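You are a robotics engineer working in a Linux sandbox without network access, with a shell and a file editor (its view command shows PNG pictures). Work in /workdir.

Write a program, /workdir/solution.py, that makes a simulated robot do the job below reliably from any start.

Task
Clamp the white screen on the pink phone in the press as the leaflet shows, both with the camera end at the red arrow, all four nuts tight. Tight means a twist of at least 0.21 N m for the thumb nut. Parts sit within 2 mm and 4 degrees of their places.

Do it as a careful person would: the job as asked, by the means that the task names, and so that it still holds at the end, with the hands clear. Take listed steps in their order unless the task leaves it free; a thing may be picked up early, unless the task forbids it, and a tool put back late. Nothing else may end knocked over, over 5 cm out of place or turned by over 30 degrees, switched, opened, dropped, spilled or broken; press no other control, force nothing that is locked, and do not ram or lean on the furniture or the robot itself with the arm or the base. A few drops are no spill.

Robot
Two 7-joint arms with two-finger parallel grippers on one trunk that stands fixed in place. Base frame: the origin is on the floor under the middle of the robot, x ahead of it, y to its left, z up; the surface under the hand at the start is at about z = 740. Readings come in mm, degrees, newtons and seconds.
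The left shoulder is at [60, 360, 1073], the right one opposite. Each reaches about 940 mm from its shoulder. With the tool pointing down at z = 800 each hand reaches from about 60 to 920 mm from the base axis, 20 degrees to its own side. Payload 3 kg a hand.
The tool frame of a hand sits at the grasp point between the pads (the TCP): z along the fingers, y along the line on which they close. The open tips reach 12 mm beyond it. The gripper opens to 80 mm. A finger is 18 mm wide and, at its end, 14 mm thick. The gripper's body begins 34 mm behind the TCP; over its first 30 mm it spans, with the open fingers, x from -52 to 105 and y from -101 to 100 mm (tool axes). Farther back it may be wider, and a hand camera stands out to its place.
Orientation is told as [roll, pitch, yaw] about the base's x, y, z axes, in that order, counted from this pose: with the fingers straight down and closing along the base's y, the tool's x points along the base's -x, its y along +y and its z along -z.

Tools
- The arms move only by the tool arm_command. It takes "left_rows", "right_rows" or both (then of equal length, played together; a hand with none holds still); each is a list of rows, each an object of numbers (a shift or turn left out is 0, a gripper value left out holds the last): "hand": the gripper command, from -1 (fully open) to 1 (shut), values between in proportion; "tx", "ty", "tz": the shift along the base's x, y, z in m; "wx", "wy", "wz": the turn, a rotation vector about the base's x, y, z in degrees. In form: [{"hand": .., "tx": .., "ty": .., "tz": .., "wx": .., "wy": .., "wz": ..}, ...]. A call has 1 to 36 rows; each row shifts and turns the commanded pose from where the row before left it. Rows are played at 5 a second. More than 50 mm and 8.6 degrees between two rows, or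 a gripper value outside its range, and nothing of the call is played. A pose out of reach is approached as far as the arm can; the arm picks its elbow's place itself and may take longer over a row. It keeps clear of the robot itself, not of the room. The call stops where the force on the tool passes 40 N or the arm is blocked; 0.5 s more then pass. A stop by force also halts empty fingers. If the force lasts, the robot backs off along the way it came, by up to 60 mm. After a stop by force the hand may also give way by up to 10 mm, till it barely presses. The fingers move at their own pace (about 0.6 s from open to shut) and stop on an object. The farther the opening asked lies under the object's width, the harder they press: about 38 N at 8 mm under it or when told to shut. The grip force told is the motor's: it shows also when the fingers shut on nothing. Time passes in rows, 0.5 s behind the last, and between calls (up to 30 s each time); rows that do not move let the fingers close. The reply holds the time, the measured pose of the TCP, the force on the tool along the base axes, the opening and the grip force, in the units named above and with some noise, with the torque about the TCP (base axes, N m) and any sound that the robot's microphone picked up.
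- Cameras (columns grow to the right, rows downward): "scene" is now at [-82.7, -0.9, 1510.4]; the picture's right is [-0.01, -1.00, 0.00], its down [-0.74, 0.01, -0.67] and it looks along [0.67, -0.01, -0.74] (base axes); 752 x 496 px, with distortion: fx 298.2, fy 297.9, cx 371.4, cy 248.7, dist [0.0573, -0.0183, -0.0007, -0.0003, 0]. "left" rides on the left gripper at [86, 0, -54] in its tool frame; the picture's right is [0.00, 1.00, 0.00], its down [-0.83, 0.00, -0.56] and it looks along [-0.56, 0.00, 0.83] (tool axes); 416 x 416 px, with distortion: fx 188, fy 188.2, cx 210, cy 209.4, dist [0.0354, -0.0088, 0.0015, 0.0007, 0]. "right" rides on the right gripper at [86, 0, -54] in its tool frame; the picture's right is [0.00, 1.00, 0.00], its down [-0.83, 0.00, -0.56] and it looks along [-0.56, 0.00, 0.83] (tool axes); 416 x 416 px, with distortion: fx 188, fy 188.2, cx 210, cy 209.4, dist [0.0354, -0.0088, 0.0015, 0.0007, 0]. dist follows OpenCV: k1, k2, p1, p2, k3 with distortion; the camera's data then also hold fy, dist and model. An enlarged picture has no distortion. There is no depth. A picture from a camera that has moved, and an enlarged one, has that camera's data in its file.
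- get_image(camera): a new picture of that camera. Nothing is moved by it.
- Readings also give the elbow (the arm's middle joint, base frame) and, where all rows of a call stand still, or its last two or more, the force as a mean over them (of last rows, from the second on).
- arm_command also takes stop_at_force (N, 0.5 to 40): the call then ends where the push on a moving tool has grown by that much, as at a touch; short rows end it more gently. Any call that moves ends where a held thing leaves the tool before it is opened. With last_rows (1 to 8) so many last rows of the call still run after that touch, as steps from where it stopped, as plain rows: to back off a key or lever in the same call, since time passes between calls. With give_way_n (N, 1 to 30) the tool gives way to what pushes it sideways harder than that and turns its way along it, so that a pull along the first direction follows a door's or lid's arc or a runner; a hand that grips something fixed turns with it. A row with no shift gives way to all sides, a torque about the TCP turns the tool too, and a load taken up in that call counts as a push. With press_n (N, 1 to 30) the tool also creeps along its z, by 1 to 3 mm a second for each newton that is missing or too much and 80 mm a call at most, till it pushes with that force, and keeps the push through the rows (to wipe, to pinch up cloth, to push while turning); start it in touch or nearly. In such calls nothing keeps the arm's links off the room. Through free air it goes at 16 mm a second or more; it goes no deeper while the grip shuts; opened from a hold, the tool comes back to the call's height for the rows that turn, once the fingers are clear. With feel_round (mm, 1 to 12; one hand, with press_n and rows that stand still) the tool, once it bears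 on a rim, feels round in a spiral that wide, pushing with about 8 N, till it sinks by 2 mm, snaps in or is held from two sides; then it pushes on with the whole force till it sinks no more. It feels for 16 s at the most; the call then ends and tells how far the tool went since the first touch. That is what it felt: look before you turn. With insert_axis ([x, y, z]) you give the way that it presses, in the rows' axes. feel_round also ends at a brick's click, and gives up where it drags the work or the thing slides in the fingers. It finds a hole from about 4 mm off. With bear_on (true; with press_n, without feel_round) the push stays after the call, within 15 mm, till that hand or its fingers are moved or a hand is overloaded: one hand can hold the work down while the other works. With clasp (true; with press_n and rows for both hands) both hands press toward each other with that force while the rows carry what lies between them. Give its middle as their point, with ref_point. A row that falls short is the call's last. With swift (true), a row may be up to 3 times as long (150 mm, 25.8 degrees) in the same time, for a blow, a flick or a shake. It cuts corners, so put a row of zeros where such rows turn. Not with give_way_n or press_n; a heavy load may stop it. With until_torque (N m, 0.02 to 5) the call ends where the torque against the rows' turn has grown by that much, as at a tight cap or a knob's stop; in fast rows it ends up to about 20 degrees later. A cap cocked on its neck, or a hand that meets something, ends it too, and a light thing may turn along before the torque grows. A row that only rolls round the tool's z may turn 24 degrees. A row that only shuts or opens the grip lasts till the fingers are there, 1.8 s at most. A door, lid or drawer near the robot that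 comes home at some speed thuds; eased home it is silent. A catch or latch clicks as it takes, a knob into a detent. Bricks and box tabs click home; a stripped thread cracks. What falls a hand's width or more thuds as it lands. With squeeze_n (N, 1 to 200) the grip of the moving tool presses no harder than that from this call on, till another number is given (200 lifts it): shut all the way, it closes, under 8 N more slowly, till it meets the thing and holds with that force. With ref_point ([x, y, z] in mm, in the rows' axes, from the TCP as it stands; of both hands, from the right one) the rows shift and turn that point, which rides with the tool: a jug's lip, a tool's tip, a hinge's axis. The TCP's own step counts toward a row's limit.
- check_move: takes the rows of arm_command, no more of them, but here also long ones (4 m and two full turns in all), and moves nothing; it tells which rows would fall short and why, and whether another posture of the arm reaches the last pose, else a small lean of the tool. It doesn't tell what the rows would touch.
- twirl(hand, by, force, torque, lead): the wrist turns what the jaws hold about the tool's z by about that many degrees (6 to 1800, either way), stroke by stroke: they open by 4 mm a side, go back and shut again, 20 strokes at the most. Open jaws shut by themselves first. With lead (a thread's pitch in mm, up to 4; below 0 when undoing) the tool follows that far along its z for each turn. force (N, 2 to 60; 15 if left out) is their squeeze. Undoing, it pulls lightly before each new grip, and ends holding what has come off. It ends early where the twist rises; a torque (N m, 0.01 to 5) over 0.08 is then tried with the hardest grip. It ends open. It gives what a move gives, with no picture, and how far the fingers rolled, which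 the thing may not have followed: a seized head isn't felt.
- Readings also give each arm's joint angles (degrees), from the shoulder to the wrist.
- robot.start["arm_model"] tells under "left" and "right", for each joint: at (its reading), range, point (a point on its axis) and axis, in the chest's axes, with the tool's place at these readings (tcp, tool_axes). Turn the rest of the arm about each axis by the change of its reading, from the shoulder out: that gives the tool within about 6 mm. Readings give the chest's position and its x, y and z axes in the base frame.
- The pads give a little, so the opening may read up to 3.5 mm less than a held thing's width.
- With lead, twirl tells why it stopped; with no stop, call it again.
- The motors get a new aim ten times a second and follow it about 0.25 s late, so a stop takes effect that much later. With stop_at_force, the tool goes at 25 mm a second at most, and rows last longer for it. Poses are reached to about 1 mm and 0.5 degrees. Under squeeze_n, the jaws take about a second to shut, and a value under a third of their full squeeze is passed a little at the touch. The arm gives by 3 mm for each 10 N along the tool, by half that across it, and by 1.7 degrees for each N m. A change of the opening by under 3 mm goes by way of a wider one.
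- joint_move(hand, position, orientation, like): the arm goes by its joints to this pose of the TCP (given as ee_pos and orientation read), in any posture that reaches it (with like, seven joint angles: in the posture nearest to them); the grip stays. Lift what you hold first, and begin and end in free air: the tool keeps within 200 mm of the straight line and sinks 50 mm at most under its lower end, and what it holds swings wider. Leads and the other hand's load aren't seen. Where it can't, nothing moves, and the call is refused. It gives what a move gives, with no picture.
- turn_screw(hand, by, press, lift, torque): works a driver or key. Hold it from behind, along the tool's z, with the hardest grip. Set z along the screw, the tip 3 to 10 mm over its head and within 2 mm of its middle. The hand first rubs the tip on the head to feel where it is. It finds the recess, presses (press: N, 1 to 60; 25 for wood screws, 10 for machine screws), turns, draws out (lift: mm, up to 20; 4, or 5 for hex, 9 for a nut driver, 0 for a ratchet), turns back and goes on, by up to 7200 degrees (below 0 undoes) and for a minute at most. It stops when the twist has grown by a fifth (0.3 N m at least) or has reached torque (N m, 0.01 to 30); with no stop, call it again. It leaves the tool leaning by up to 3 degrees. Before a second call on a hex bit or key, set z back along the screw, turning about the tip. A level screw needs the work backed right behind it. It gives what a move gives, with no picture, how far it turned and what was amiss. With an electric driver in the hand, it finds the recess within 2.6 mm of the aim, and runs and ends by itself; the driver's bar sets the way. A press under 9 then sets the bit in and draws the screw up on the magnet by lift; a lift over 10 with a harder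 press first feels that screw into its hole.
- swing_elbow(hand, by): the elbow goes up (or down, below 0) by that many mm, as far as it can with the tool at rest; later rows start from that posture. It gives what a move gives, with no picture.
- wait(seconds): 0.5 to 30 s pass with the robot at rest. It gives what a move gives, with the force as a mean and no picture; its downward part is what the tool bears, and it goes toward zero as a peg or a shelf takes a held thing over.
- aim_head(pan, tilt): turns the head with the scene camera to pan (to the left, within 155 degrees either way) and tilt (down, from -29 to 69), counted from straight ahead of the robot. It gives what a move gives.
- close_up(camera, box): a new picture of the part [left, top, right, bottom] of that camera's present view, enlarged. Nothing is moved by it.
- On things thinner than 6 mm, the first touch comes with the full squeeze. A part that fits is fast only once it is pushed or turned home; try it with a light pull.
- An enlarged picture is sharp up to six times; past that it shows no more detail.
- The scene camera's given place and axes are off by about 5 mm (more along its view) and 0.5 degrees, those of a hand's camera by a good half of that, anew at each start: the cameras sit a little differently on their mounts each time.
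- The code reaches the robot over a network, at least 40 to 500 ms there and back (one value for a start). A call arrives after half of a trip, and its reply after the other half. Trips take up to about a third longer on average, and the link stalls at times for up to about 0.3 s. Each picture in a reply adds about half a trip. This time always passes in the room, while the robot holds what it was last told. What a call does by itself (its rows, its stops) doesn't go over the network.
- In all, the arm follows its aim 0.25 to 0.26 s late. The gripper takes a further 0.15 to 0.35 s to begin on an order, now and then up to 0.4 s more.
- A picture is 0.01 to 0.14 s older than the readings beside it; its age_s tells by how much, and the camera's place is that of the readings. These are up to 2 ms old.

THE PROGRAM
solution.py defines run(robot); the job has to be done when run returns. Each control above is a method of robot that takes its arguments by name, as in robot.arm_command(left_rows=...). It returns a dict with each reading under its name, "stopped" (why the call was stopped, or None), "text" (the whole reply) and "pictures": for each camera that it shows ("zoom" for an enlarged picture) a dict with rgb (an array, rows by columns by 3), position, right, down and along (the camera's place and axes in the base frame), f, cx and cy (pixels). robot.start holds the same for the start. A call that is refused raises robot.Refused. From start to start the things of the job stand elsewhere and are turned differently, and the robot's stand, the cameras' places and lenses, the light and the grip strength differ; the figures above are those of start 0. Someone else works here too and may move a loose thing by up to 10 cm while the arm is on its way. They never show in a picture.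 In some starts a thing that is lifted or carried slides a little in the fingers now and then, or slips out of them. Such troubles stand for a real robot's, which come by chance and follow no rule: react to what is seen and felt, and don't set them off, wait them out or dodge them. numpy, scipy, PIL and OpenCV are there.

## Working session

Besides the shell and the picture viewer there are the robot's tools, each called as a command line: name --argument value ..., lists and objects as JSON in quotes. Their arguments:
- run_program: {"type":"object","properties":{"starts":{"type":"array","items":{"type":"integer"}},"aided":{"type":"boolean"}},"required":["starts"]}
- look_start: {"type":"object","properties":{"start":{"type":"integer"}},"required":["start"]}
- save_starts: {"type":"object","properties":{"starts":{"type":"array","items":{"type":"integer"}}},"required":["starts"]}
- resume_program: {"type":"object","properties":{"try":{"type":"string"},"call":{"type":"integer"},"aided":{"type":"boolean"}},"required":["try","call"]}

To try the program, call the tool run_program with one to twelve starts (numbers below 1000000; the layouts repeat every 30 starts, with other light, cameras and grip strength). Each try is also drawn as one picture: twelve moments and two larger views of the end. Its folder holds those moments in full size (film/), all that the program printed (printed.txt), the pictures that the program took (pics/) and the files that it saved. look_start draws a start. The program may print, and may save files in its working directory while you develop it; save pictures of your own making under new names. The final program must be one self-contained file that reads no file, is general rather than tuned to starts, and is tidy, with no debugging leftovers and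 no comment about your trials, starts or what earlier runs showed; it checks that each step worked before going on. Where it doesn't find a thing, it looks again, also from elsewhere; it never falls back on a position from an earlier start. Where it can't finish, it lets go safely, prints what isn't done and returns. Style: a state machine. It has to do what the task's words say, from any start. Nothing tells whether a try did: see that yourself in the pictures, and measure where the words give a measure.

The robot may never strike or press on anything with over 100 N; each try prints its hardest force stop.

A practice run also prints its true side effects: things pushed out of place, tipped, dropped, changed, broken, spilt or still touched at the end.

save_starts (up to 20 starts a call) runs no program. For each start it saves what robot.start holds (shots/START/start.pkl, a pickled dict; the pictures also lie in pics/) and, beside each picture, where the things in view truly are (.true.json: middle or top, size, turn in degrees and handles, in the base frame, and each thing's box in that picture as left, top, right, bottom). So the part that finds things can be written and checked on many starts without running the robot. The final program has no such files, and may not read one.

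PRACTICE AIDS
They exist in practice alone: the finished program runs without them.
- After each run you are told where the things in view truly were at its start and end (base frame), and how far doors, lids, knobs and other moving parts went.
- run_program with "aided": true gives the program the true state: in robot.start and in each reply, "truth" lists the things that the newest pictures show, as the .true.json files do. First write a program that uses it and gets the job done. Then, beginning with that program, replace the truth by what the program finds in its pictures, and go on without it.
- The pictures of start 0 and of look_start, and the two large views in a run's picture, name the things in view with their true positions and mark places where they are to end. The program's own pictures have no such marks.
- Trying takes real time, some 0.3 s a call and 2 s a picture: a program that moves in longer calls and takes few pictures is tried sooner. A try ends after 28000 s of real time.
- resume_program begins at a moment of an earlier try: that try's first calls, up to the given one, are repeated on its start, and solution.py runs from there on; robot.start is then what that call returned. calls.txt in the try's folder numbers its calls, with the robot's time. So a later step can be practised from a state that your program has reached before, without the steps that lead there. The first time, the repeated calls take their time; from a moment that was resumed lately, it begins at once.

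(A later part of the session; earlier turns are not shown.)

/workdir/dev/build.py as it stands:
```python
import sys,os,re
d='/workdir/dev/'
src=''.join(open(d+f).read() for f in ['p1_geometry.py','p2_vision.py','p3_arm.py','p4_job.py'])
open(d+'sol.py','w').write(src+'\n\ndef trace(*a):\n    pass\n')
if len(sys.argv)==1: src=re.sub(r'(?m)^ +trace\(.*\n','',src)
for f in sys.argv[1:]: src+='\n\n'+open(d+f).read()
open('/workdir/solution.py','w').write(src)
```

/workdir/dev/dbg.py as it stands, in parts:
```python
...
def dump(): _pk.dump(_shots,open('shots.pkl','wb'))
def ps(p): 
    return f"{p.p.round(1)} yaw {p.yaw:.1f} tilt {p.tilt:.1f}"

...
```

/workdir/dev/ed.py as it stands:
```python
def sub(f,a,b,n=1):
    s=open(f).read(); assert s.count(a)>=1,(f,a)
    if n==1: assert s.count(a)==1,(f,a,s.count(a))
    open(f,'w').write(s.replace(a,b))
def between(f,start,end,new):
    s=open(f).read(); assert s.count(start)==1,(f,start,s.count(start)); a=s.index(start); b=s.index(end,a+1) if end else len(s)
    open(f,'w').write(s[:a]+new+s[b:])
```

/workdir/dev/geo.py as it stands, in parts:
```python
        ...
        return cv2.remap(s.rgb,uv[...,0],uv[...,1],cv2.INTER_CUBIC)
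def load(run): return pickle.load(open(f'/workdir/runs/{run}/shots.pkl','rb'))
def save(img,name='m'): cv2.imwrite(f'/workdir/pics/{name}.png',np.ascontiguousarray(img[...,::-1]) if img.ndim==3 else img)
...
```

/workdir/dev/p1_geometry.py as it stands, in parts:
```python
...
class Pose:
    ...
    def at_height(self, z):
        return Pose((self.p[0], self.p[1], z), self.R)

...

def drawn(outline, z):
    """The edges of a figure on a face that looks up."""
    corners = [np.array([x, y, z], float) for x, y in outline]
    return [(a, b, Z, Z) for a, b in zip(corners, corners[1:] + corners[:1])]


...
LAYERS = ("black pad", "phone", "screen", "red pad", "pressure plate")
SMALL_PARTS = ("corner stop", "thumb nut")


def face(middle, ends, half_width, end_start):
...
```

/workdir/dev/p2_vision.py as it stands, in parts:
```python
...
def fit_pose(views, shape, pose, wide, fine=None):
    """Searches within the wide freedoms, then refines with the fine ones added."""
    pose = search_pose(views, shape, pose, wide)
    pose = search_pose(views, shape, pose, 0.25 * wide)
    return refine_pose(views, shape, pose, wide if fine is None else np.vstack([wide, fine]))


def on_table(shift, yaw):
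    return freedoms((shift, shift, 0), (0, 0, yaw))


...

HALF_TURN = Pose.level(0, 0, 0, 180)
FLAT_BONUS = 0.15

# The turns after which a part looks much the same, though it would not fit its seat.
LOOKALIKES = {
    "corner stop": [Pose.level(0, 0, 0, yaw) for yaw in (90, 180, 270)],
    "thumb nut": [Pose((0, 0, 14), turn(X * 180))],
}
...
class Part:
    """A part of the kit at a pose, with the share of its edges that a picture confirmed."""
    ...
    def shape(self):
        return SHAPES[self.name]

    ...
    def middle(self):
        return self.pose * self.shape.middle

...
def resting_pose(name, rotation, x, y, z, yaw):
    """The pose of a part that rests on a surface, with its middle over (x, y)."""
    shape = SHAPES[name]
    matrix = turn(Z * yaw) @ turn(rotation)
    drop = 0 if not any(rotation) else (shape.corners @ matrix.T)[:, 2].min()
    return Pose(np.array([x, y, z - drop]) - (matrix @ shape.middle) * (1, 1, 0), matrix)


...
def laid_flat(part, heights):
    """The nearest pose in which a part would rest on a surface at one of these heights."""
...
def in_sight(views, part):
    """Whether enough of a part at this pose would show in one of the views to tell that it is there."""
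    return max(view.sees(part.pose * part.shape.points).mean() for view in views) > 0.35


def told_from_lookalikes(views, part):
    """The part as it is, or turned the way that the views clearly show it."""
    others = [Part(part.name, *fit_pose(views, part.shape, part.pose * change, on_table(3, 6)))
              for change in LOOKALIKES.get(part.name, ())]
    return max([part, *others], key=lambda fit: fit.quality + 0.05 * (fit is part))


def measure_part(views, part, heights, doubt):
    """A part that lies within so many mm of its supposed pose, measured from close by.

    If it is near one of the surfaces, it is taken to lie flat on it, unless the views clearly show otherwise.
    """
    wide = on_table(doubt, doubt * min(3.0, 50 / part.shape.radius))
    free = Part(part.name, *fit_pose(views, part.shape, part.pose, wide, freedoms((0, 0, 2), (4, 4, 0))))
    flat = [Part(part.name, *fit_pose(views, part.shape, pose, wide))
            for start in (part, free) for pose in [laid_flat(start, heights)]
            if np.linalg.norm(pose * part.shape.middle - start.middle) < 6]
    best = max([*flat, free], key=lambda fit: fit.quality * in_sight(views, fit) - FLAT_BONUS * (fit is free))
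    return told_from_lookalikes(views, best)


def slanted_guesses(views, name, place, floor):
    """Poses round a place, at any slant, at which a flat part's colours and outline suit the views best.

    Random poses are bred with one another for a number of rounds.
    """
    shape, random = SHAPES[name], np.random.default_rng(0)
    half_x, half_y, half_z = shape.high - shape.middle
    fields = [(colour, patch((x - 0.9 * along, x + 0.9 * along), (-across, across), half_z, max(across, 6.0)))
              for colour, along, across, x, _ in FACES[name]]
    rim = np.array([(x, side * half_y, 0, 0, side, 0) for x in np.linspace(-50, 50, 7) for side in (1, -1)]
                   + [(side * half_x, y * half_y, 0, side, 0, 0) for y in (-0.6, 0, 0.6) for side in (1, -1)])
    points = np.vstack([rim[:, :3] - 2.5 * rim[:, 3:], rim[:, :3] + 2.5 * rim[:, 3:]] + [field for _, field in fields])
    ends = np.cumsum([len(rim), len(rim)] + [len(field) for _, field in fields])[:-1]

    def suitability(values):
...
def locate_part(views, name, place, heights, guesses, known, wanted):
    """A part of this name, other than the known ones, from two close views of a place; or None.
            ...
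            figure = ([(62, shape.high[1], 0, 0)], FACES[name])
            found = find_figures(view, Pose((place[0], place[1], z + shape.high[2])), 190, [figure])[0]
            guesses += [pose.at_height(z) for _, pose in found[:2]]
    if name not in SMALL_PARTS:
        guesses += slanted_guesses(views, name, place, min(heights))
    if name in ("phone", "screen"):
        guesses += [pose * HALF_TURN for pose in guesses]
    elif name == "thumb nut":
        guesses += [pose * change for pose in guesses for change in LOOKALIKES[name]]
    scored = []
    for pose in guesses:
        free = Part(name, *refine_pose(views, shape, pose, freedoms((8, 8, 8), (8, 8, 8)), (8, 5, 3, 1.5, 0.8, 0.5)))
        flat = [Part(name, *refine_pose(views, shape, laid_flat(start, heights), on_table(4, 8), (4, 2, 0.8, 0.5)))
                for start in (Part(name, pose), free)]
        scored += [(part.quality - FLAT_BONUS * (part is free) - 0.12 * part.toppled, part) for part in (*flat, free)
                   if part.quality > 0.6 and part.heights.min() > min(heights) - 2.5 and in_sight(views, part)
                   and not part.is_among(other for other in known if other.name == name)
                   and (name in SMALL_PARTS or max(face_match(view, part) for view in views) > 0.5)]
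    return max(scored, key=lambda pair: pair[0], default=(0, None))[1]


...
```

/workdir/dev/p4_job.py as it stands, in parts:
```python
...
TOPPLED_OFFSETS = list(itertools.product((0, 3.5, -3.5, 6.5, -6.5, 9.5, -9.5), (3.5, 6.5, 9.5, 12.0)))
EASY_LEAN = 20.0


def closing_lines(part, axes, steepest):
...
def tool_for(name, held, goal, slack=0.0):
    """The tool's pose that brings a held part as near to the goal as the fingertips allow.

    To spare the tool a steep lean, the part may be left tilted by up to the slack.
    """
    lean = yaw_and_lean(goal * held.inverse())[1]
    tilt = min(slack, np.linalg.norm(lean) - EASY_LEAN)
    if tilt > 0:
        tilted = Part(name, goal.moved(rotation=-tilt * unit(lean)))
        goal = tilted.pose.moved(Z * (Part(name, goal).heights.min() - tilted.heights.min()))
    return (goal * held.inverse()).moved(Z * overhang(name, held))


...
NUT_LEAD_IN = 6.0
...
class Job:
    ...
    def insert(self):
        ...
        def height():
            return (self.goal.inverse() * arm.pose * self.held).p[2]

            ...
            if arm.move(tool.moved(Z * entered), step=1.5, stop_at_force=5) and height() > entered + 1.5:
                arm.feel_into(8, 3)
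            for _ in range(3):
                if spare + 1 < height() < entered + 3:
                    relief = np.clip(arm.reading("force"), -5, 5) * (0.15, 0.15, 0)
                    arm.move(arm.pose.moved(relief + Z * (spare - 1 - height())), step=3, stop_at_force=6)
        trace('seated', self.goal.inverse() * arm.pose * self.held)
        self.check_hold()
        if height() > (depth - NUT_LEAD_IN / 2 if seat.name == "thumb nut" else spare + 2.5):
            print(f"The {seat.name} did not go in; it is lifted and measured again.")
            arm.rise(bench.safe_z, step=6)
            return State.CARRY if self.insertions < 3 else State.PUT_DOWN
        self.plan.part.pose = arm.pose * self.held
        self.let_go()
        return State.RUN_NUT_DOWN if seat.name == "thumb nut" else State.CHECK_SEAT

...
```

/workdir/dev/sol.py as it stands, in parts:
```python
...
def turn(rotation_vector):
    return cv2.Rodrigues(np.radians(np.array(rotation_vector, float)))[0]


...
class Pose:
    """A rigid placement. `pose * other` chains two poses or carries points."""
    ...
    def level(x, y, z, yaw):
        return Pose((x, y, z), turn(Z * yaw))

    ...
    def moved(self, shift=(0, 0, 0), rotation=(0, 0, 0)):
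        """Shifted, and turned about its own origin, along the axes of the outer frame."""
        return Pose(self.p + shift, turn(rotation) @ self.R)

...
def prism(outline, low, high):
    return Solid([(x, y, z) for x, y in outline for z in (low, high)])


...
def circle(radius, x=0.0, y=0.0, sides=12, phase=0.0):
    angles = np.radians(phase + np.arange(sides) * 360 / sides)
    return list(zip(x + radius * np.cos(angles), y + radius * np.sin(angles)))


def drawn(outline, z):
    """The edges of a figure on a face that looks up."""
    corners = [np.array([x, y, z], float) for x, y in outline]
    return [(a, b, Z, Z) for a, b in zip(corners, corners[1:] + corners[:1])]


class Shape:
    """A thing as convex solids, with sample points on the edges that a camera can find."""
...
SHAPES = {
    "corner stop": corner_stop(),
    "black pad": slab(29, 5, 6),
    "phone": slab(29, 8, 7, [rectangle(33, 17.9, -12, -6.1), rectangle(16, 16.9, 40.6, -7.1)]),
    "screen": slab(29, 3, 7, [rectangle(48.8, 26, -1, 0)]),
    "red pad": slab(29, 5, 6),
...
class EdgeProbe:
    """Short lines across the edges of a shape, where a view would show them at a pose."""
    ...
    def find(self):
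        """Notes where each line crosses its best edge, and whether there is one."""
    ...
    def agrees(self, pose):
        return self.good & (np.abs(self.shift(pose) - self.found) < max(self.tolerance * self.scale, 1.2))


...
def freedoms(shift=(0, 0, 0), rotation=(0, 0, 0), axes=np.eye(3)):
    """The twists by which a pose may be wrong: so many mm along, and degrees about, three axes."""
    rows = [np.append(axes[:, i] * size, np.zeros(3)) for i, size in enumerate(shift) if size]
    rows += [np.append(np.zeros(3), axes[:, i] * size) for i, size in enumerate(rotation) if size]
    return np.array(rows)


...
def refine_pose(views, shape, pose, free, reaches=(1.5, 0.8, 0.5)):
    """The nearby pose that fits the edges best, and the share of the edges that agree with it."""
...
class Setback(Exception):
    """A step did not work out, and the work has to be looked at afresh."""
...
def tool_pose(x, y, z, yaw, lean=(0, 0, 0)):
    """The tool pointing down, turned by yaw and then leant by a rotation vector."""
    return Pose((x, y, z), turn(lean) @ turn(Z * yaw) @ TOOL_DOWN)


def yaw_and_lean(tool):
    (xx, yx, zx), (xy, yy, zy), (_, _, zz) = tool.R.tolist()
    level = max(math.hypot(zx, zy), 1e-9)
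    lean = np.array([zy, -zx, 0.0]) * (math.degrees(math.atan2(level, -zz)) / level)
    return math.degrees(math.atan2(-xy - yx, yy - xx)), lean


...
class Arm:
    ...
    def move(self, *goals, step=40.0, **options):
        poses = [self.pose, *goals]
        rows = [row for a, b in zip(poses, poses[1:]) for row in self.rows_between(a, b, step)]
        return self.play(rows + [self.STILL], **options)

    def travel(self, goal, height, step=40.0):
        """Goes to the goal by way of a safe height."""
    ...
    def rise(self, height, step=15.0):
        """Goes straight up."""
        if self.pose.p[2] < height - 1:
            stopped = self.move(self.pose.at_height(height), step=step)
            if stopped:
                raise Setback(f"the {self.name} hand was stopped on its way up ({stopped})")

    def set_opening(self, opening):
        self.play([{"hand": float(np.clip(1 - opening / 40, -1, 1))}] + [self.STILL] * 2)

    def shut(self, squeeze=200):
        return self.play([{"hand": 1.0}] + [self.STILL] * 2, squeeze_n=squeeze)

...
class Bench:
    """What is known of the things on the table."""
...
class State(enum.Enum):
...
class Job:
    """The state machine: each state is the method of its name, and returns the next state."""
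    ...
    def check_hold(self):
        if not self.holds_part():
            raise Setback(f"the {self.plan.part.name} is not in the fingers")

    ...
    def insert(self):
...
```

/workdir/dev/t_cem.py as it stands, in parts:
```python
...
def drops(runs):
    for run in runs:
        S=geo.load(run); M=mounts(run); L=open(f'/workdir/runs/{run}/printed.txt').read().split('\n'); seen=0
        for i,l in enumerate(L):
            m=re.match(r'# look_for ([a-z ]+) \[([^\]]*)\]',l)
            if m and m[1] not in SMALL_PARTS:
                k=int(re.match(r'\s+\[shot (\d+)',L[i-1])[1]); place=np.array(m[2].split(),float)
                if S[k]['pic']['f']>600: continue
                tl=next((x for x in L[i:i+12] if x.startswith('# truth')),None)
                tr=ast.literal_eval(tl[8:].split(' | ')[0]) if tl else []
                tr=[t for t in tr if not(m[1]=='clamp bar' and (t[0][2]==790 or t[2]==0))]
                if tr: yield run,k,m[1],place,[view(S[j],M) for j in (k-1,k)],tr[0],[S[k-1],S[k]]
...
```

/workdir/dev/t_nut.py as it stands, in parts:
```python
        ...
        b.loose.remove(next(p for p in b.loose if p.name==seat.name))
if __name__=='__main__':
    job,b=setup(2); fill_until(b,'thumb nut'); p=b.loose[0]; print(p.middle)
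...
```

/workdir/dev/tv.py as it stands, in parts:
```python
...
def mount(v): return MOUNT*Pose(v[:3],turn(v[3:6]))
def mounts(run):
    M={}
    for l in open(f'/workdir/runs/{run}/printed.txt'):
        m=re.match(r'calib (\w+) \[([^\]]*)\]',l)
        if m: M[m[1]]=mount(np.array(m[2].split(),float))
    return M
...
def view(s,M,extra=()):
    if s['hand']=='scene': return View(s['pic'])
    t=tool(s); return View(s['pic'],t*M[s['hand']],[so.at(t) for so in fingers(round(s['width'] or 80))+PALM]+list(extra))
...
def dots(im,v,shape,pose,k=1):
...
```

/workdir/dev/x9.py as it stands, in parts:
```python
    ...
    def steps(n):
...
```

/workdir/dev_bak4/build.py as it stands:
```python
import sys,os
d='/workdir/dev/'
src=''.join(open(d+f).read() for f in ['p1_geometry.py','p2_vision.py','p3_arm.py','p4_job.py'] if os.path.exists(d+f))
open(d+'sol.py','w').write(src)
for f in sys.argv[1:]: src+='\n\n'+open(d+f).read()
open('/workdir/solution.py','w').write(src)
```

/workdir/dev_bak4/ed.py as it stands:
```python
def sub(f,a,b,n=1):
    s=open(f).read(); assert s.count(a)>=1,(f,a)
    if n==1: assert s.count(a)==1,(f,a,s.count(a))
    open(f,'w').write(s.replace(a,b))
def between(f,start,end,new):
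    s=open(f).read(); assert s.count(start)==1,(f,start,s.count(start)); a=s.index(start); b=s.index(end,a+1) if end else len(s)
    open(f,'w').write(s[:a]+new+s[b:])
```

```bash
cd /workdir/dev; cat > t_ring.py <<'E'
import tv,pickle,re,glob,sys
from tv import *
def mounts(run):
    M={}
    for l in open(f'/workdir/runs/{run}/printed.txt'):
        m=re.match(r'(?:# )?calib (\w+) \[([^\]]*)\]',l)
        if m: M[m[1]]=mount(np.array(m[2].split(),float))
    return M
def cases(run):
    S=pickle.load(open(f'/workdir/runs/{run}/shots.pkl','rb')); M=mounts(run); last=None
    for l in open(f'/workdir/runs/{run}/printed.txt'):
        m=re.match(r'\s+\[shot (\d+)',l)
        if m: last=int(m[1])
        m=re.match(r'# (high|low|found2) thumb nut \[([^\]]*)\] yaw (\S+) tilt (\S+) q(\S+)',l)
        if m: yield last,m[1],np.array(m[2].split(),float),float(m[3]),float(m[4]),float(m[5]),view(S[last],M),view(S[last-1],M)
if __name__=='__main__':
  RING=Shape([prism(circle(8,sides=24),0,5)],[(a,b,-Z,-Z) for a,b,_,_ in drawn(circle(8,sides=24),0)],1.0)
  FLIP=Pose((0,0,19),turn(X*180))
  for run in sys.argv[1:]:
    o=[]
    for i,kind,p,yaw,tilt,q,v,v0 in cases(run):
        if q<.55 or 8<tilt<170: continue
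        pose=Pose.level(*p,yaw)*FLIP if tilt<90 else Pose(p,turn(Z*yaw)@turn(X*180))
        a=EdgeProbe(v,RING,pose,.8).find()
        p2,q2=refine_pose([v],RING,pose,freedoms((1,1,0)),(1.2,.6,.5))
        b=EdgeProbe(v,RING,p2,.5).find()
        o.append(f"{i}{kind[0]}{'*' if tilt>90 else ''}:{a.agrees(pose).mean():.2f}/{q2:.2f}/{np.median(b.strength.max(axis=1)):.1f}")
    print(run,' '.join(o))
E
python3 t_ring.py 031_start15 031_start14 031_start16 031_start17 030_start10 030_start11 025_start13 023_start3
```

```text
031_start15 89h:0.00/0.00/0.1 90l:0.25/0.00/1.0 94h:0.00/0.00/0.1 95l:0.33/0.00/1.3 99h:0.00/0.00/0.1 100l:0.46/0.00/0.8 104f*:0.92/1.00/3.1 105h:0.00/0.00/0.1 106l:0.33/0.00/1.1 110h*:1.00/1.00/2.0 111l*:0.96/0.96/2.8 113h*:0.71/0.79/3.6 114l*:0.83/0.92/2.7 120f*:0.92/0.96/3.6 121h*:0.79/0.59/2.7 122l*:0.96/0.83/4.1 128f*:0.88/0.79/3.6 129h*:0.83/0.75/4.3 130l*:0.92/1.00/3.7 136f*:0.92/0.78/3.2 137h*:0.92/0.83/4.2 138l*:0.92/0.96/3.5 144f:0.17/0.67/3.4 145h:0.92/1.00/3.1 146h:0.96/0.87/2.9 147h:0.75/0.87/4.7 148h:0.88/1.00/2.3 149h:0.96/1.00/1.8 150l:1.00/1.00/2.6 151h:0.92/0.75/5.0 152l:0.96/1.00/2.8
031_start14 77h:0.04/0.00/0.1 78l:0.29/0.00/1.1 82h:0.04/0.00/0.1 83h:0.00/0.00/0.1 84l:0.25/0.00/2.8 88h:0.04/0.00/0.1 89l:0.25/0.00/1.0 93h:0.08/0.00/0.1 94l:0.38/0.00/3.3
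031_start16 83h:0.00/0.00/0.1 84l:0.25/0.00/1.0 88h:0.00/0.00/0.1 93f:0.08/0.00/0.1 94h:0.00/0.00/0.1 95l:0.29/0.00/0.9 99h:0.00/0.00/0.1 100l:0.33/0.00/1.0 104h:0.00/0.00/0.1 105l:0.29/0.00/0.9
031_start17 78h:0.00/0.00/0.1 83f:0.04/0.00/0.1 84h:0.04/0.00/0.1 85l:0.29/0.00/0.7 89f:0.00/0.00/0.1 90h:0.00/0.00/0.1 91l:0.42/0.00/1.4 95h:0.00/0.00/0.1 96l:0.17/0.00/0.4 100h:0.00/0.00/0.1 101l:0.33/0.00/1.1 105h:0.00/0.00/0.1 106l:0.21/0.00/1.2
030_start10 85h:0.00/0.00/0.1 86l:0.42/0.00/1.0 90f:0.00/0.00/0.0 91h:0.04/0.00/0.1 92l:0.29/0.00/0.9 96f:0.00/0.00/0.1 97h:0.00/0.00/0.1 98l:0.38/0.00/1.7 102h:0.00/0.00/0.1 103l:0.29/0.00/0.6 107h:0.08/0.00/0.1 108l:0.33/0.00/0.9 112h:0.08/0.00/0.1 113l:0.17/0.00/0.2
030_start11 84h:0.00/0.00/0.1 85l:0.29/0.00/1.0 90h:0.00/0.00/0.1 95f:0.04/0.00/0.1 96h:0.00/0.00/0.1 97l:0.33/0.00/0.6 101f:0.00/0.00/0.1 102h:0.00/0.00/0.1 103l:0.33/0.00/0.6 107h:0.00/0.00/0.1 108l:0.33/0.00/0.7 112h:0.00/0.00/0.1 113l:0.29/0.00/0.8 127h:0.00/0.00/0.1 128l:0.38/0.00/0.7 164f:0.04/0.00/0.2 165h:0.12/0.00/0.8 166l:0.21/0.00/1.3 179f*:nan/0.00/nan 184f:0.00/0.00/0.1 185h:0.12/0.00/0.2 186l:0.33/0.00/1.0
025_start13 70h:0.00/0.00/0.1 71l:0.25/0.00/1.1 75h:0.04/0.00/0.1 76l:0.29/0.00/1.2 80h:0.00/0.00/0.1 81l:0.29/0.00/0.4 85h:0.00/0.00/0.1 86l:0.29/0.00/0.5
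023_start3 68h:0.04/0.00/0.1 69l:0.33/0.00/1.8 73h:0.00/0.00/0.1 74l:0.33/0.00/1.0 78h:0.00/0.00/0.1 79l:0.29/0.00/1.3 83h:0.00/0.00/0.1 84l:0.38/0.00/0.8/workdir/dev/t_ring.py:27: RuntimeWarning: Mean of empty slice.
  o.append(f"{i}{kind[0]}{'*' if tilt>90 else ''}:{a.agrees(pose).mean():.2f}/{q2:.2f}/{np.median(b.strength.max(axis=1)):.1f}")
numpy/_core/_methods.py:144: RuntimeWarning: invalid value encountered in scalar divide
  ret = ret.dtype.type(ret / rcount)
numpy/_core/fromnumeric.py:3860: RuntimeWarning: Mean of empty slice.
  return _methods._mean(a, axis=axis, dtype=dtype,
numpy/_core/_methods.py:144: RuntimeWarning: invalid value encountered in divide
  ret = ret.dtype.type(ret / rcount)
```

```bash
cd /workdir/dev; python3 - <<'E'
from ed import sub,between
f='p1_geometry.py'
sub(f,'''def drawn(outline, z):
    """The edges of a figure on a face that looks up."""
    corners = [np.array([x, y, z], float) for x, y in outline]
    return [(a, b, Z, Z) for a, b in zip(corners, corners[1:] + corners[:1])]
''','''def drawn(outline, z, facing=Z):
    """The edges of a figure on a face that looks up or down."""
    corners = [np.array([x, y, z], float) for x, y in outline]
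    return [(a, b, facing, facing) for a, b in zip(corners, corners[1:] + corners[:1])]
''')
sub(f,'''SMALL_PARTS = ("corner stop", "thumb nut")
''','''SMALL_PARTS = ("corner stop", "thumb nut")
COLLAR_RIM = Shape([prism(circle(8, sides=24), 0, 5)], drawn(circle(8, sides=24), 0, -Z))
''')
f='p2_vision.py'
sub(f,'''HALF_TURN = Pose.level(0, 0, 0, 180)
''','''HALF_TURN = Pose.level(0, 0, 0, 180)
DISC_FLIP = Pose((0, 0, 19), turn(X * 180))
''')
sub(f,'''    "thumb nut": [Pose((0, 0, 14), turn(X * 180))],''','''    "thumb nut": [DISC_FLIP, DISC_FLIP.at_height(14)],''')
sub(f,'''        guesses += [pose * change for pose in guesses for change in LOOKALIKES[name]]
''','''        guesses += [pose * DISC_FLIP.at_height(14) for pose in guesses]
''')
between(f,"def told_from_lookalikes","def slanted_guesses",'''def told_from_lookalikes(views, part):
    """The part as it is, or turned the way that the views clearly show it."""
    others = [Part(part.name, *fit_pose(views, part.shape, part.pose * change, on_table(3, 6)))
              for change in LOOKALIKES.get(part.name, ())]
    return max([part, *others], key=lambda fit: fit.quality + 0.05 * (fit is part))


def is_level_nut(part):
    return part.name == "thumb nut" and not 50 < part.pose.tilt < 130


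def shows_other_face(views, nut):
    """Whether a level nut lies the other way up than its pose has it, going by the rim of its collar."""
    collar_up = nut.pose if nut.pose.tilt > 90 else nut.pose * DISC_FLIP
    rim = np.concatenate([EdgeProbe(view, COLLAR_RIM, collar_up, 0.8).find().agrees(collar_up) for view in views])
    return len(rim) > 10 and (rim.mean() > 0.45) != (nut.pose.tilt > 90)


def measure_part(views, part, heights, doubt):
    """A part that lies within so many mm of its supposed pose, measured from close by.

    If it is near one of the surfaces, it is taken to lie flat on it, unless the views clearly show otherwise.
    """
    wide = on_table(doubt, doubt * min(3.0, 50 / part.shape.radius))
    free = Part(part.name, *fit_pose(views, part.shape, part.pose, wide, freedoms((0, 0, 2), (4, 4, 0))))
    if is_level_nut(free) and shows_other_face(views, free):
        part = free = Part(part.name, free.pose * DISC_FLIP, free.quality)
    flat = [Part(part.name, *fit_pose(views, part.shape, pose, wide))
            for start, z in itertools.product((part, free), heights) for pose in [laid_flat(start, [z])]
            if np.linalg.norm(pose * part.shape.middle - start.middle) < 6]
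    best = max([*flat, free], key=lambda fit: fit.quality * in_sight(views, fit) - FLAT_BONUS * (fit is free))
    return best if is_level_nut(best) else told_from_lookalikes(views, best)


''')
f='p4_job.py'
sub(f,'''EASY_LEAN = 20.0
''','''EASY_LEAN = 20.0
RELEASE_TILT_ON_SIDE = 13.0
''')
sub(f,'''    tilt = min(slack, np.linalg.norm(lean) - EASY_LEAN)
''','''    tilt = min(slack, np.linalg.norm(lean) - EASY_LEAN, RELEASE_TILT_ON_SIDE if goal.tilt > 45 else math.inf)
''')
sub(f,'''        if height() > (depth - NUT_LEAD_IN / 2''','''        if seat.name == "thumb nut" and height() < 2:
            self.held = self.held * DISC_FLIP
            raise Setback("a nut slid down over the thread, so it is upside down")
        if height() > (depth - NUT_LEAD_IN / 2''')
E
python3 build.py dbg.py; cat > t_ring2.py <<'E'
from t_ring import *
for run in sys.argv[1:]:
    o=[];prev=None
    for i,kind,p,yaw,tilt,q,v,v0 in cases(run):
        if q<.55 or 8<tilt<170 or kind=='found2' or p[2]>760: continue
        res=''
        for flip in (0,1):
            pose=resting_pose('thumb nut',(180*flip,0,0),p[0]+1,p[1]-1,739.7,yaw+3)
            if kind=='high': prev=None; r=measure_part([v],Part('thumb nut',pose),[754.7,739.7,747.7],10)
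            else: r=measure_part([v0,v],Part('thumb nut',pose),[754.7,739.7,747.7],2)
            res+=f" {'D' if r.toppled else 'u'}{r.middle[2]-746.7:.0f}/{r.quality:.2f}"
        o.append(f"{i}{kind[0]}{res}")
    print(run,' | '.join(o))
E
(python3 t_ring2.py 031_start15 > /tmp/a.txt &) ; python3 t_ring2.py 031_start17 030_start11; sleep 25; cat /tmp/a.txt
```

```text
031_start17 78h u0/0.95 u0/0.95 | 84h u0/0.92 u0/0.92 | 85l u0/0.89 u0/0.89 | 90h u0/0.86 u0/0.91 | 91l u0/0.91 u0/0.88 | 95h u0/0.89 u0/0.87 | 96l u0/0.89 u0/0.88 | 100h u0/0.86 u0/0.84 | 101l u0/0.87 u0/0.91 | 105h u0/0.83 u0/0.76 | 106l u0/0.86 u0/0.80
030_start11 84h u0/0.90 u0/0.93 | 85l u0/0.87 u0/0.85 | 90h u0/0.82 u0/0.87 | 96h u0/0.87 u0/0.84 | 97l u0/0.82 u0/0.80 | 102h u0/0.78 u0/0.76 | 103l u0/0.79 u0/0.75 | 107h u0/0.92 u0/0.89 | 108l u0/0.75 u0/0.78 | 112h u0/0.91 u0/0.82 | 113l u0/0.86 u0/0.85 | 127h u0/0.86 u0/0.86 | 128l u0/0.86 u0/0.82
031_start15 89h u0/0.81 u0/0.80 | 90l u0/0.85 u0/0.85 | 94h u0/0.94 u0/0.94 | 95l u0/0.85 u0/0.86 | 99h u0/0.90 u0/0.86 | 100l u0/0.82 u0/0.82 | 105h u0/0.81 u0/0.81 | 106l u0/0.89 u0/0.86 | 110h D0/0.87 D0/0.87 | 111l u2/0.53 D0/0.88 | 113h D0/0.95 D0/0.97 | 114l D0/0.95 D0/0.93 | 121h D0/1.00 D0/1.00 | 122l D0/0.89 D0/0.88 | 129h D0/0.99 D0/1.00 | 130l D0/0.92 D0/0.95 | 137h D0/0.99 D0/0.99 | 138l D0/0.97 D0/0.94 | 145h D0/0.92 D0/0.90 | 146h u-5/0.89 u-5/0.85 | 147h D0/0.82 D0/0.84 | 148h u-4/0.89 D0/0.87 | 149h u-4/0.89 u-4/0.87 | 150l u0/0.38 D0/0.87 | 151h D0/0.89 D0/0.84 | 152l D0/0.89 D0/0.91
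```

```bash
cd /workdir/dev; cat > t_ring3.py <<'E'
from t_ring import *
for run in sys.argv[1:]:
    o=[];prev=None
    for i,kind,p,yaw,tilt,q,v,v0 in cases(run):
        if q<.55 or 8<tilt<170 or kind!='high': continue
        res=''
        for flip in (0,1):
            pose=resting_pose('thumb nut',(180*flip,0,0),p[0]+1,p[1]-1,739.7 if p[2]<760 else p[2],yaw+3)
            free=Part('thumb nut',*fit_pose([v],SHAPES['thumb nut'],pose,on_table(10,30),freedoms((0, 0, 2), (4, 4, 0))))
            up=free.pose if free.toppled else free.pose*DISC_FLIP
            a=EdgeProbe(v,COLLAR_RIM,up,.8).find().agrees(up).mean()
            p2,q2=refine_pose([v],COLLAR_RIM,up,freedoms((1,1,0)),(1.2,.6,.5))
            res+=f" t{min(free.pose.tilt,180-free.pose.tilt):.0f} {a:.2f}/{q2:.2f}"
        o.append(f"{i}{res}")
    print(run,' | '.join(o))
E
python3 t_ring3.py 031_start15 030_start11 031_start16 2>&1
```

```text
031_start15 89 t2 0.00/0.00 t2 0.00/0.00 | 94 t1 0.00/0.00 t1 0.00/0.00 | 99 t2 0.00/0.00 t2 0.00/0.00 | 105 t2 0.00/0.00 t2 0.00/0.00 | 110 t3 0.54/0.87 t3 0.54/0.78 | 113 t3 0.58/0.68 t3 0.67/0.53 | 121 t2 0.67/0.62 t1 0.79/0.58 | 129 t3 0.79/0.53 t2 0.75/0.62 | 137 t3 0.83/0.78 t3 0.92/0.61 | 145 t3 0.62/0.87 t3 0.67/0.91 | 146 t2 0.29/0.91 t2 0.33/0.96 | 147 t2 0.92/0.92 t2 0.88/0.91 | 148 t4 0.42/0.92 t3 0.54/0.75 | 149 t3 0.38/0.87 t4 0.38/0.87 | 151 t2 0.88/0.96 t1 1.00/0.96
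030_start11 84 t2 0.00/0.00 t1 0.00/0.00 | 90 t1 0.00/0.00 t1 0.00/0.00 | 96 t1 0.00/0.00 t8 0.12/0.00 | 102 t1 0.00/0.00 t0 0.00/0.00 | 107 t1 0.00/0.00 t1 0.00/0.00 | 112 t2 0.00/0.00 t2 0.00/0.00 | 127 t2 0.00/0.00 t2 0.04/0.00 | 165 t1 0.17/0.00 t1 0.12/0.00 | 185 t1 0.17/0.00 t1 0.17/0.00
031_start16 83 t2 0.04/0.00 t2 0.00/0.00 | 88 t2 0.00/0.00 t1 0.04/0.00 | 94 t1 0.00/0.00 t1 0.00/0.00 | 99 t2 0.04/0.00 t2 0.04/0.00 | 104 t2 0.00/0.00 t2 0.00/0.00
```

```bash
cd /workdir/dev; sed -i 's/a=EdgeProbe(v,COLLAR_RIM,up,.8).find().agrees(up).mean()/a=EdgeProbe(v,COLLAR_RIM,up,1.0).find().good.mean()/' t_ring3.py; python3 t_ring3.py 031_start15 030_start11 031_start16 031_start14 030_start10 2>&1
```

```text
031_start15 89 t2 0.12/0.00 t2 0.04/0.00 | 94 t1 0.04/0.00 t1 0.08/0.00 | 99 t2 0.17/0.00 t2 0.12/0.00 | 105 t2 0.08/0.00 t2 0.12/0.00 | 110 t3 0.79/0.87 t3 0.88/0.78 | 113 t3 0.96/0.68 t3 0.96/0.53 | 121 t2 0.75/0.62 t1 0.92/0.58 | 129 t3 0.92/0.53 t2 1.00/0.62 | 137 t3 0.96/0.78 t3 1.00/0.61 | 145 t3 0.88/0.87 t3 0.88/0.91 | 146 t2 0.75/0.91 t2 0.88/0.96 | 147 t2 1.00/0.92 t2 1.00/0.91 | 148 t4 0.79/0.92 t3 0.71/0.75 | 149 t3 0.71/0.87 t4 0.54/0.87 | 151 t2 0.96/0.96 t1 1.00/0.96
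030_start11 84 t2 0.00/0.00 t1 0.00/0.00 | 90 t1 0.00/0.00 t1 0.00/0.00 | 96 t1 0.04/0.00 t8 0.25/0.00 | 102 t1 0.00/0.00 t0 0.00/0.00 | 107 t1 0.00/0.00 t1 0.00/0.00 | 112 t2 0.00/0.00 t2 0.00/0.00 | 127 t2 0.08/0.00 t2 0.04/0.00 | 165 t1 0.25/0.00 t1 0.29/0.00 | 185 t1 0.21/0.00 t1 0.17/0.00
031_start16 83 t2 0.17/0.00 t2 0.12/0.00 | 88 t2 0.17/0.00 t1 0.04/0.00 | 94 t1 0.08/0.00 t1 0.12/0.00 | 99 t2 0.12/0.00 t2 0.12/0.00 | 104 t2 0.17/0.00 t2 0.12/0.00
031_start14 77 t2 0.08/0.00 t2 0.12/0.00 | 82 t2 0.17/0.00 t2 0.08/0.00 | 83 t1 0.08/0.00 t2 0.04/0.00 | 88 t2 0.08/0.00 t2 0.08/0.00 | 93 t0 0.04/0.00 t0 0.08/0.00
030_start10 85 t2 0.08/0.00 t2 0.04/0.00 | 91 t3 0.21/0.00 t3 0.12/0.00 | 97 t2 0.12/0.00 t2 0.08/0.00 | 102 t2 0.08/0.00 t2 0.04/0.00 | 107 t2 0.12/0.00 t2 0.17/0.00 | 112 t1 0.12/0.00 t1 0.12/0.00
```

```bash
cd /workdir/dev; python3 - <<'E'
from ed import sub,between
f='p2_vision.py'
between(f,"def shows_other_face","def measure_part",'''def shows_other_face(view, nut):
    """Whether a level nut lies the other way up than its pose has it, going by the rim of its collar."""
    collar_up = nut.pose if nut.pose.tilt > 90 else nut.pose * DISC_FLIP
    _, share = refine_pose([view], COLLAR_RIM, collar_up, freedoms((1, 1, 0)), (1.2, 0.6, 0.5))
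    return (share > 0.35) != (nut.pose.tilt > 90)


''')
sub(f,"shows_other_face(views, free)","shows_other_face(views[0], free)")
E
python3 build.py dbg.py; (python3 t_ring2.py 031_start15 > /tmp/a.txt &) ; python3 t_ring2.py 031_start14 030_start10; sleep 20; cat /tmp/a.txt
```

```text
031_start14 77h u0/0.92 u0/0.92 | 78l u0/0.86 u0/0.86 | 82h u0/0.95 u0/0.95 | 83h u0/0.79 u0/0.87 | 84l u0/0.87 u0/0.86 | 88h u0/0.88 u0/0.79 | 89l u0/0.87 u0/0.87 | 93h u0/0.82 u0/0.84 | 94l u0/0.76 u0/0.74
030_start10 85h u2/0.83 u0/0.85 | 86l u0/0.89 u0/0.86 | 91h u0/0.92 u0/0.92 | 92l u0/0.74 u0/0.76 | 97h u0/0.91 u0/0.84 | 98l u0/0.87 u0/0.88 | 102h u0/0.93 u0/0.87 | 103l u0/0.79 u0/0.82 | 107h u2/0.87 u0/0.87 | 108l u0/0.90 u0/0.86 | 112h u0/0.62 u0/0.61 | 113l u0/0.59 u0/0.59
031_start15 89h u0/0.81 u0/0.80 | 90l u0/0.85 u0/0.85 | 94h u0/0.94 u0/0.94 | 95l u0/0.85 u0/0.86 | 99h u0/0.90 u0/0.86 | 100l u0/0.82 u0/0.82 | 105h u0/0.81 u0/0.81 | 106l u0/0.89 u0/0.86 | 110h D0/0.87 D0/0.87 | 111l D8/0.49 D0/0.88 | 113h D0/0.95 D0/0.97 | 114l D0/0.95 D0/0.93 | 121h D0/1.00 D0/1.00 | 122l D0/0.89 D0/0.88 | 129h D0/0.99 D0/1.00 | 130l D0/0.92 D0/0.95 | 137h D0/0.99 D0/0.99 | 138l D0/0.97 D0/0.94 | 145h D0/0.92 D0/0.90 | 146h D0/0.89 D0/0.89 | 147h D0/0.82 D0/0.84 | 148h D0/0.86 D0/0.87 | 149h D0/0.82 D0/0.89 | 150l u0/0.38 D0/0.87 | 151h D0/0.89 D0/0.84 | 152l D0/0.89 D0/0.91
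```

```bash
cd /workdir/dev; (timeout 280 python3 -u t_plan.py "[0,1]" 5 > /tmp/a.txt 2>&1 &) ; timeout 280 python3 -u t_plan.py "[2,3]" 5 > /tmp/b.txt 2>&1; sleep 45; cat /tmp/a.txt /tmp/b.txt
```

```text
corner stop (180, 0, 0) [513.   5. 755.]
thumb nut (180, 0, 0) [562. -30. 747.]
0 196 stop l0.7|stop r0.7|stop r0.0|stop r19.0 L50 REST (26s) t90|stop r10.6 L50 REST (5s) t0|stop l1.3|pad l4.0|phon l3.5|scre l3.8|pad l5.2|plat r5.2 L10|bar r3.9 L10|bar r6.2 L13|nut r0.3|nut r0.6|nut r1.7|nut r14.1 REST (109s) t180|nut r20.4 L50 REST (39s) t90|nut r11.4 L44 REST (10s) t0|nut r2.8
corner stop (0, -90, 0) [516. -85. 750.]
thumb nut (90, 0, 0) [477.  95. 753.]
1 44 stop l0.7|stop l0.0|stop r0.7|stop r10.7 REST (23s) t90|stop r9.5 L50 REST t0|stop r0.0|pad l4.1|phon l2.9|scre l3.2|pad l3.5|plat r4.9 L10|bar r3.6 L10|bar r7.7 L18|nut r0.4|nut r0.6|nut r4.7 L14|nut r12.4 L44 REST (9s) t0|nut l1.0
corner stop (0, -90, 0) [628. -64. 750.]
thumb nut (180, 0, 0) [540.  27. 747.]
2 162 stop l0.7|stop l0.8|stop r2.9 L10|stop r14.4 L50 REST t0|stop r0.0|pad l4.9|phon l3.7|scre l4.0|pad r4.3|plat r2.7|bar r2.8|bar r4.4|nut r2.8 L7|nut r0.3|nut r0.4|nut r14.1 REST (104s) t180|nut r20.4 L50 REST (34s) t90|nut r11.9 L44 REST (12s) t0|nut l3.3
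corner stop (-90, 0, 0) [781.  28. 750.]
thumb nut (90, 0, 0) [544.  61. 753.]
3 47 stop r0.7|stop r0.6|stop l2.2|stop l16.2 REST (20s) t90|stop l10.7 L44 REST (6s) t0|stop l0.1|pad l3.4|phon l2.9|scre l3.2|pad l3.3|plat l4.7|bar r4.3 L10|bar r3.9 L10|nut r0.4|nut r0.4|nut r0.8|nut r10.1 L44 REST (9s) t0|nut l1.0
```

```bash
cd /workdir; grep -H -E "^# (high|low|held|check|press|found2) .*q0\.(5|6)" runs/03[01]_*/printed.txt | sed 's/runs\///; s/\/printed.txt//' | cut -c1-120; python3 - <<'E'
import sys; sys.path.insert(0,'dev')
from t_ring import *
t=[]
for run,ids in (('030_start10',(112,113,92)),('030_start11',(95,101,103))):
    S=pickle.load(open(f'/workdir/runs/{run}/shots.pkl','rb'))
    for i,kind,p,yaw,tilt,q,v,v0 in cases(run):
        if i in ids:
            im=big(S[i],1); dots(im,v,SHAPES['thumb nut'],Pose.level(*p,yaw),1); cv2.putText(im,f'{i} q{q}',(5,25),0,.8,(255,0,0),2); t.append(im[...,::-1])
cv2.imwrite('/tmp/m.png',np.vstack([np.hstack(t[i:i+3]) for i in (0,3)]))
E
```

```text
030_start10:# low clamp bar [ 734.2 -218.8  754.6] yaw -89.2 tilt 0.0 q0.66
030_start10:# press [0.4 0.1 0. ] yaw 0.1 tilt 0.0 q0.61
030_start11:# press [0.2 0.2 0. ] yaw 0.0 tilt 0.0 q0.69
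030_start11:# found2 thumb nut [ 458.3 -211.6  740.3] yaw -14.5 tilt 0.0 q0.65
030_start11:# found2 thumb nut [ 462.7 -211.6  740.3] yaw 14.3 tilt 0.0 q0.63
030_start11:# held thumb nut [-1.5  0.   0.3] yaw -0.1 tilt 1.3 q0.59
030_start11:# high thumb nut [ 542.7 -199.4  753.6] yaw -87.7 tilt 90.0 q0.68
030_start11:# low thumb nut [ 542.6 -198.3  753.6] yaw -88.5 tilt 90.0 q0.59
030_start11:# held thumb nut [ 0.3 -2.3  1.3] yaw 0.1 tilt 5.2 q0.55
030_start11:# found2 thumb nut [685.7 -74.4 788. ] yaw 14.5 tilt 170.2 q0.69
031_start14:# press [ 0.2 -0.7  0. ] yaw -0.1 tilt 0.0 q0.68
031_start14:# check black pad [-0.8 -0.2  0. ] yaw 0.2 tilt 0.0 q0.69
031_start14:# low red pad [ 455.2 -213.7  755. ] yaw 86.0 tilt 0.0 q0.67
031_start14:# press [0.5 0.1 0. ] yaw 0.7 tilt 0.0 q0.66
031_start14:# press [ 0.1 -0.2  0. ] yaw -0.6 tilt 0.0 q0.66
031_start14:# press [ 1.2 -0.4  0. ] yaw -0.1 tilt 0.0 q0.62
031_start14:# press [-0.4 -0.2  0. ] yaw -0.1 tilt 0.0 q0.63
031_start15:# low corner stop [442.8 238.9 739.7] yaw 173.2 tilt 0.0 q0.51
031_start15:# check black pad [ 0.9 -0.3  0. ] yaw 0.0 tilt 0.0 q0.69
031_start15:# check clamp bar [-1.3 -0.5  0. ] yaw 0.1 tilt 0.0 q0.68
031_start15:# found2 thumb nut [489.4  83.8 739.7] yaw 33.6 tilt 0.0 q0.60
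031_start16:# high screen [674.4  92.5 754.4] yaw -90.7 tilt 0.0 q0.62
031_start16:# check pressure plate [-1.  -0.6  0. ] yaw 0.1 tilt 0.0 q0.66
031_start17:# held corner stop [1.  0.3 1.1] yaw 0.2 tilt 0.3 q0.55
031_start17:# press [-0.9  0.1  0. ] yaw 0.2 tilt 0.0 q0.69
031_start17:# press [-1.  -0.2  0. ] yaw 0.0 tilt 0.0 q0.69
```

View /tmp/m.png

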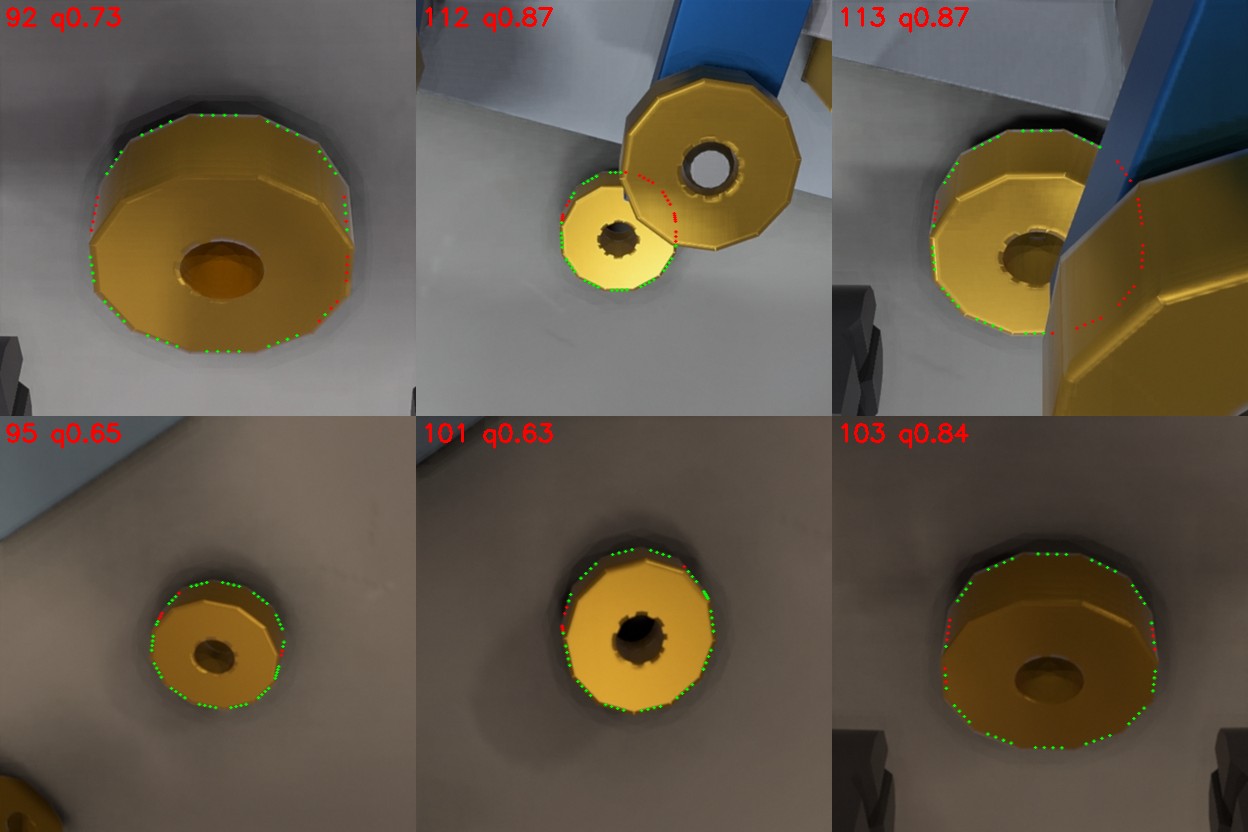

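```bash
cd /workdir/dev; python3 - <<'E'
from ed import sub,between
f='p2_vision.py'
sub(f,'''        flat = [Part(name, *refine_pose(views, shape, laid_flat(start, heights), on_table(4, 8), (4, 2, 0.8, 0.5)))
                for start in (Part(name, pose), free)]
''','''        flat = [Part(name, *fit_pose(views, shape, laid_flat(start, heights), on_table(5, 250 / shape.radius)))
                for start in (Part(name, pose), free)]
''')
E
cat > x14.py <<'E'
# nuts only; each is tumbled until it has lain toppled once
def run(robot):
    job=Job(robot); b=job.bench
    Bench.open_seats=lambda self:[s for s in self.steps[-1][:3] if s not in self.filled]
    st={}
    grasp=Job.grasp
    def g(self):
        key=len(b.filled); part=self.plan.part
        if part.pose.tilt>150: st[key]=9
        r=grasp(self)
        if r is State.CARRY and st.get(key,0)<3:
            st[key]=st.get(key,0)+1; arm=self.plan.arm
            x=b.press.p[0]-165; y=b.press.p[1]
            arm.travel(tool_pose(x,y,900,0),b.safe_z)
            arm.move(tool_pose(x,y,b.table_z+120,0,Y*-78))
            arm.set_opening(40); print('# FORCED DROP',arm.pose.p.round(),yaw_and_lean(arm.pose)[1].round())
            arm.move(tool_pose(x,y,900,0)); arm.shut()
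            self.check_hold()
        return r
    Job.grasp=g
    look=Job.look_for
    def l(self,name,place):
        r=look(self,name,place)
        print('# truth',[(t['centre'],t['yaw'],t.get('tilt')) for t in self.link.readings.get('truth',[]) if name in t['name'] and np.hypot(*(np.array(t['centre'][:2])-place[:2]))<130],'| middle',self.bench.loose[-1].middle.round(1) if r else None)
        return r
    Job.look_for=l
    def r(self):
        self.bench.filled[self.plan.seat]=self.plan.seat.pose.moved(Z*8); self.plan.arm.rise(self.bench.safe_z); return State.CHOOSE
    Job.run_nut_down=r
    Job.tighten=lambda self: State.FINISH
    try: job.run()
    finally:
        dump(); print('setbacks',len(job.setbacks)); print('.'*10+'\n'+(' '*99+'\n')*25)
E
python3 build.py dbg.py x14.py; cat > t_loc2.py <<'E'
from t_ring import *
import time
for run,ids in (('030_start11',(95,101)),('031_start15',(144,120))):
    for i,kind,p,yaw,tilt,q,v,v0 in cases(run):
        if i in ids:
            t=time.time(); r=locate_part([v0,v],'thumb nut',p,[755,740,748,754],[Pose.level(*p[:2],740,yaw)],[],lambda _:True); print(i,p,yaw,tilt,q,'->',r and (ps(r.pose),round(r.quality,2)),round(time.time()-t))
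E
python3 t_loc2.py
```

```text
95 [ 458.3 -211.6  740.3] -14.5 0.0 0.65 -> ('[ 458.4 -211.4  740. ] yaw -15.0 tilt 0.0', 0.6) 26
101 [ 462.7 -211.6  740.3] 14.3 0.0 0.63 -> ('[ 462.5 -212.   740. ] yaw 43.3 tilt 0.0', 0.6) 28
120 [481.7  13.1 753.7] 19.1 180.0 0.76 -> ('[481.8  13.3 754. ] yaw 21.6 tilt 180.0', 0.8) 32
144 [489.4  83.8 739.7] 33.6 0.0 0.6 -> ('[490.   83.2 754. ] yaw -12.6 tilt 180.0', 0.68) 32
```

```bash
cd /workdir/dev; cat > t_loc3.py <<'E'
from t_ring import *
t=[]
sh=SHAPES['thumb nut']
for run,ids in (('030_start11',(95,101)),('031_start15',(144,120))):
    S=pickle.load(open(f'/workdir/runs/{run}/shots.pkl','rb'))
    for i,kind,p,yaw,tilt,q,v,v0 in cases(run):
        if i in ids:
            pose=resting_pose('thumb nut',(180*(run[-1]=='5'),0,0),p[0],p[1],740,yaw)
            both,qq=fit_pose([v0,v],sh,pose,on_table(4,15))
            o=[f'both {qq:.2f}']
            for k,w in ((i-1,v0),(i,v)):
                a,qa=fit_pose([w],sh,pose,on_table(4,15)); o.append(f'{ps(a)} {qa:.2f} {S[k]["ori"]}')
                im=big(S[k],1); dots(im,w,sh,both,1); cv2.putText(im,f'{k}',(5,25),0,.8,(255,0,0),2); t.append(cv2.resize(im[...,::-1],(380,380)))
            print(i,o)
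cv2.imwrite('/tmp/m.png',np.vstack([np.hstack(t[i:i+4]) for i in (0,4)]))
E
python3 t_loc3.py
```

```text
95 ['both 0.57', '[ 457.8 -212.8  740. ] yaw -13.1 tilt 0.0 0.77 [0.0, -0.1, 150.1]', '[ 458.6 -211.5  740. ] yaw -13.7 tilt 0.0 0.92 [0.2, 0.2, 60.0]']
101 ['both 0.57', '[ 462.2 -212.5  740. ] yaw 15.3 tilt 0.0 0.89 [-0.1, 0.2, 149.8]', '[ 462.7 -211.5  740. ] yaw 14.8 tilt 0.0 0.86 [0.0, -0.2, 60.3]']
120 ['both 0.80', '[481.9  13.5 754. ] yaw 20.5 tilt 180.0 0.80 [-0.2, -0.1, 0.0]', '[481.6  13.1 754. ] yaw 22.2 tilt 180.0 0.84 [0.3, -0.2, -90.3]']
144 ['both 0.55', '[490.1  83.8 754. ] yaw 45.8 tilt 180.0 0.73 [-0.2, 0.0, 0.0]', '[490.  83. 754.] yaw 45.2 tilt 180.0 0.85 [0.3, 0.1, -90.2]']
```

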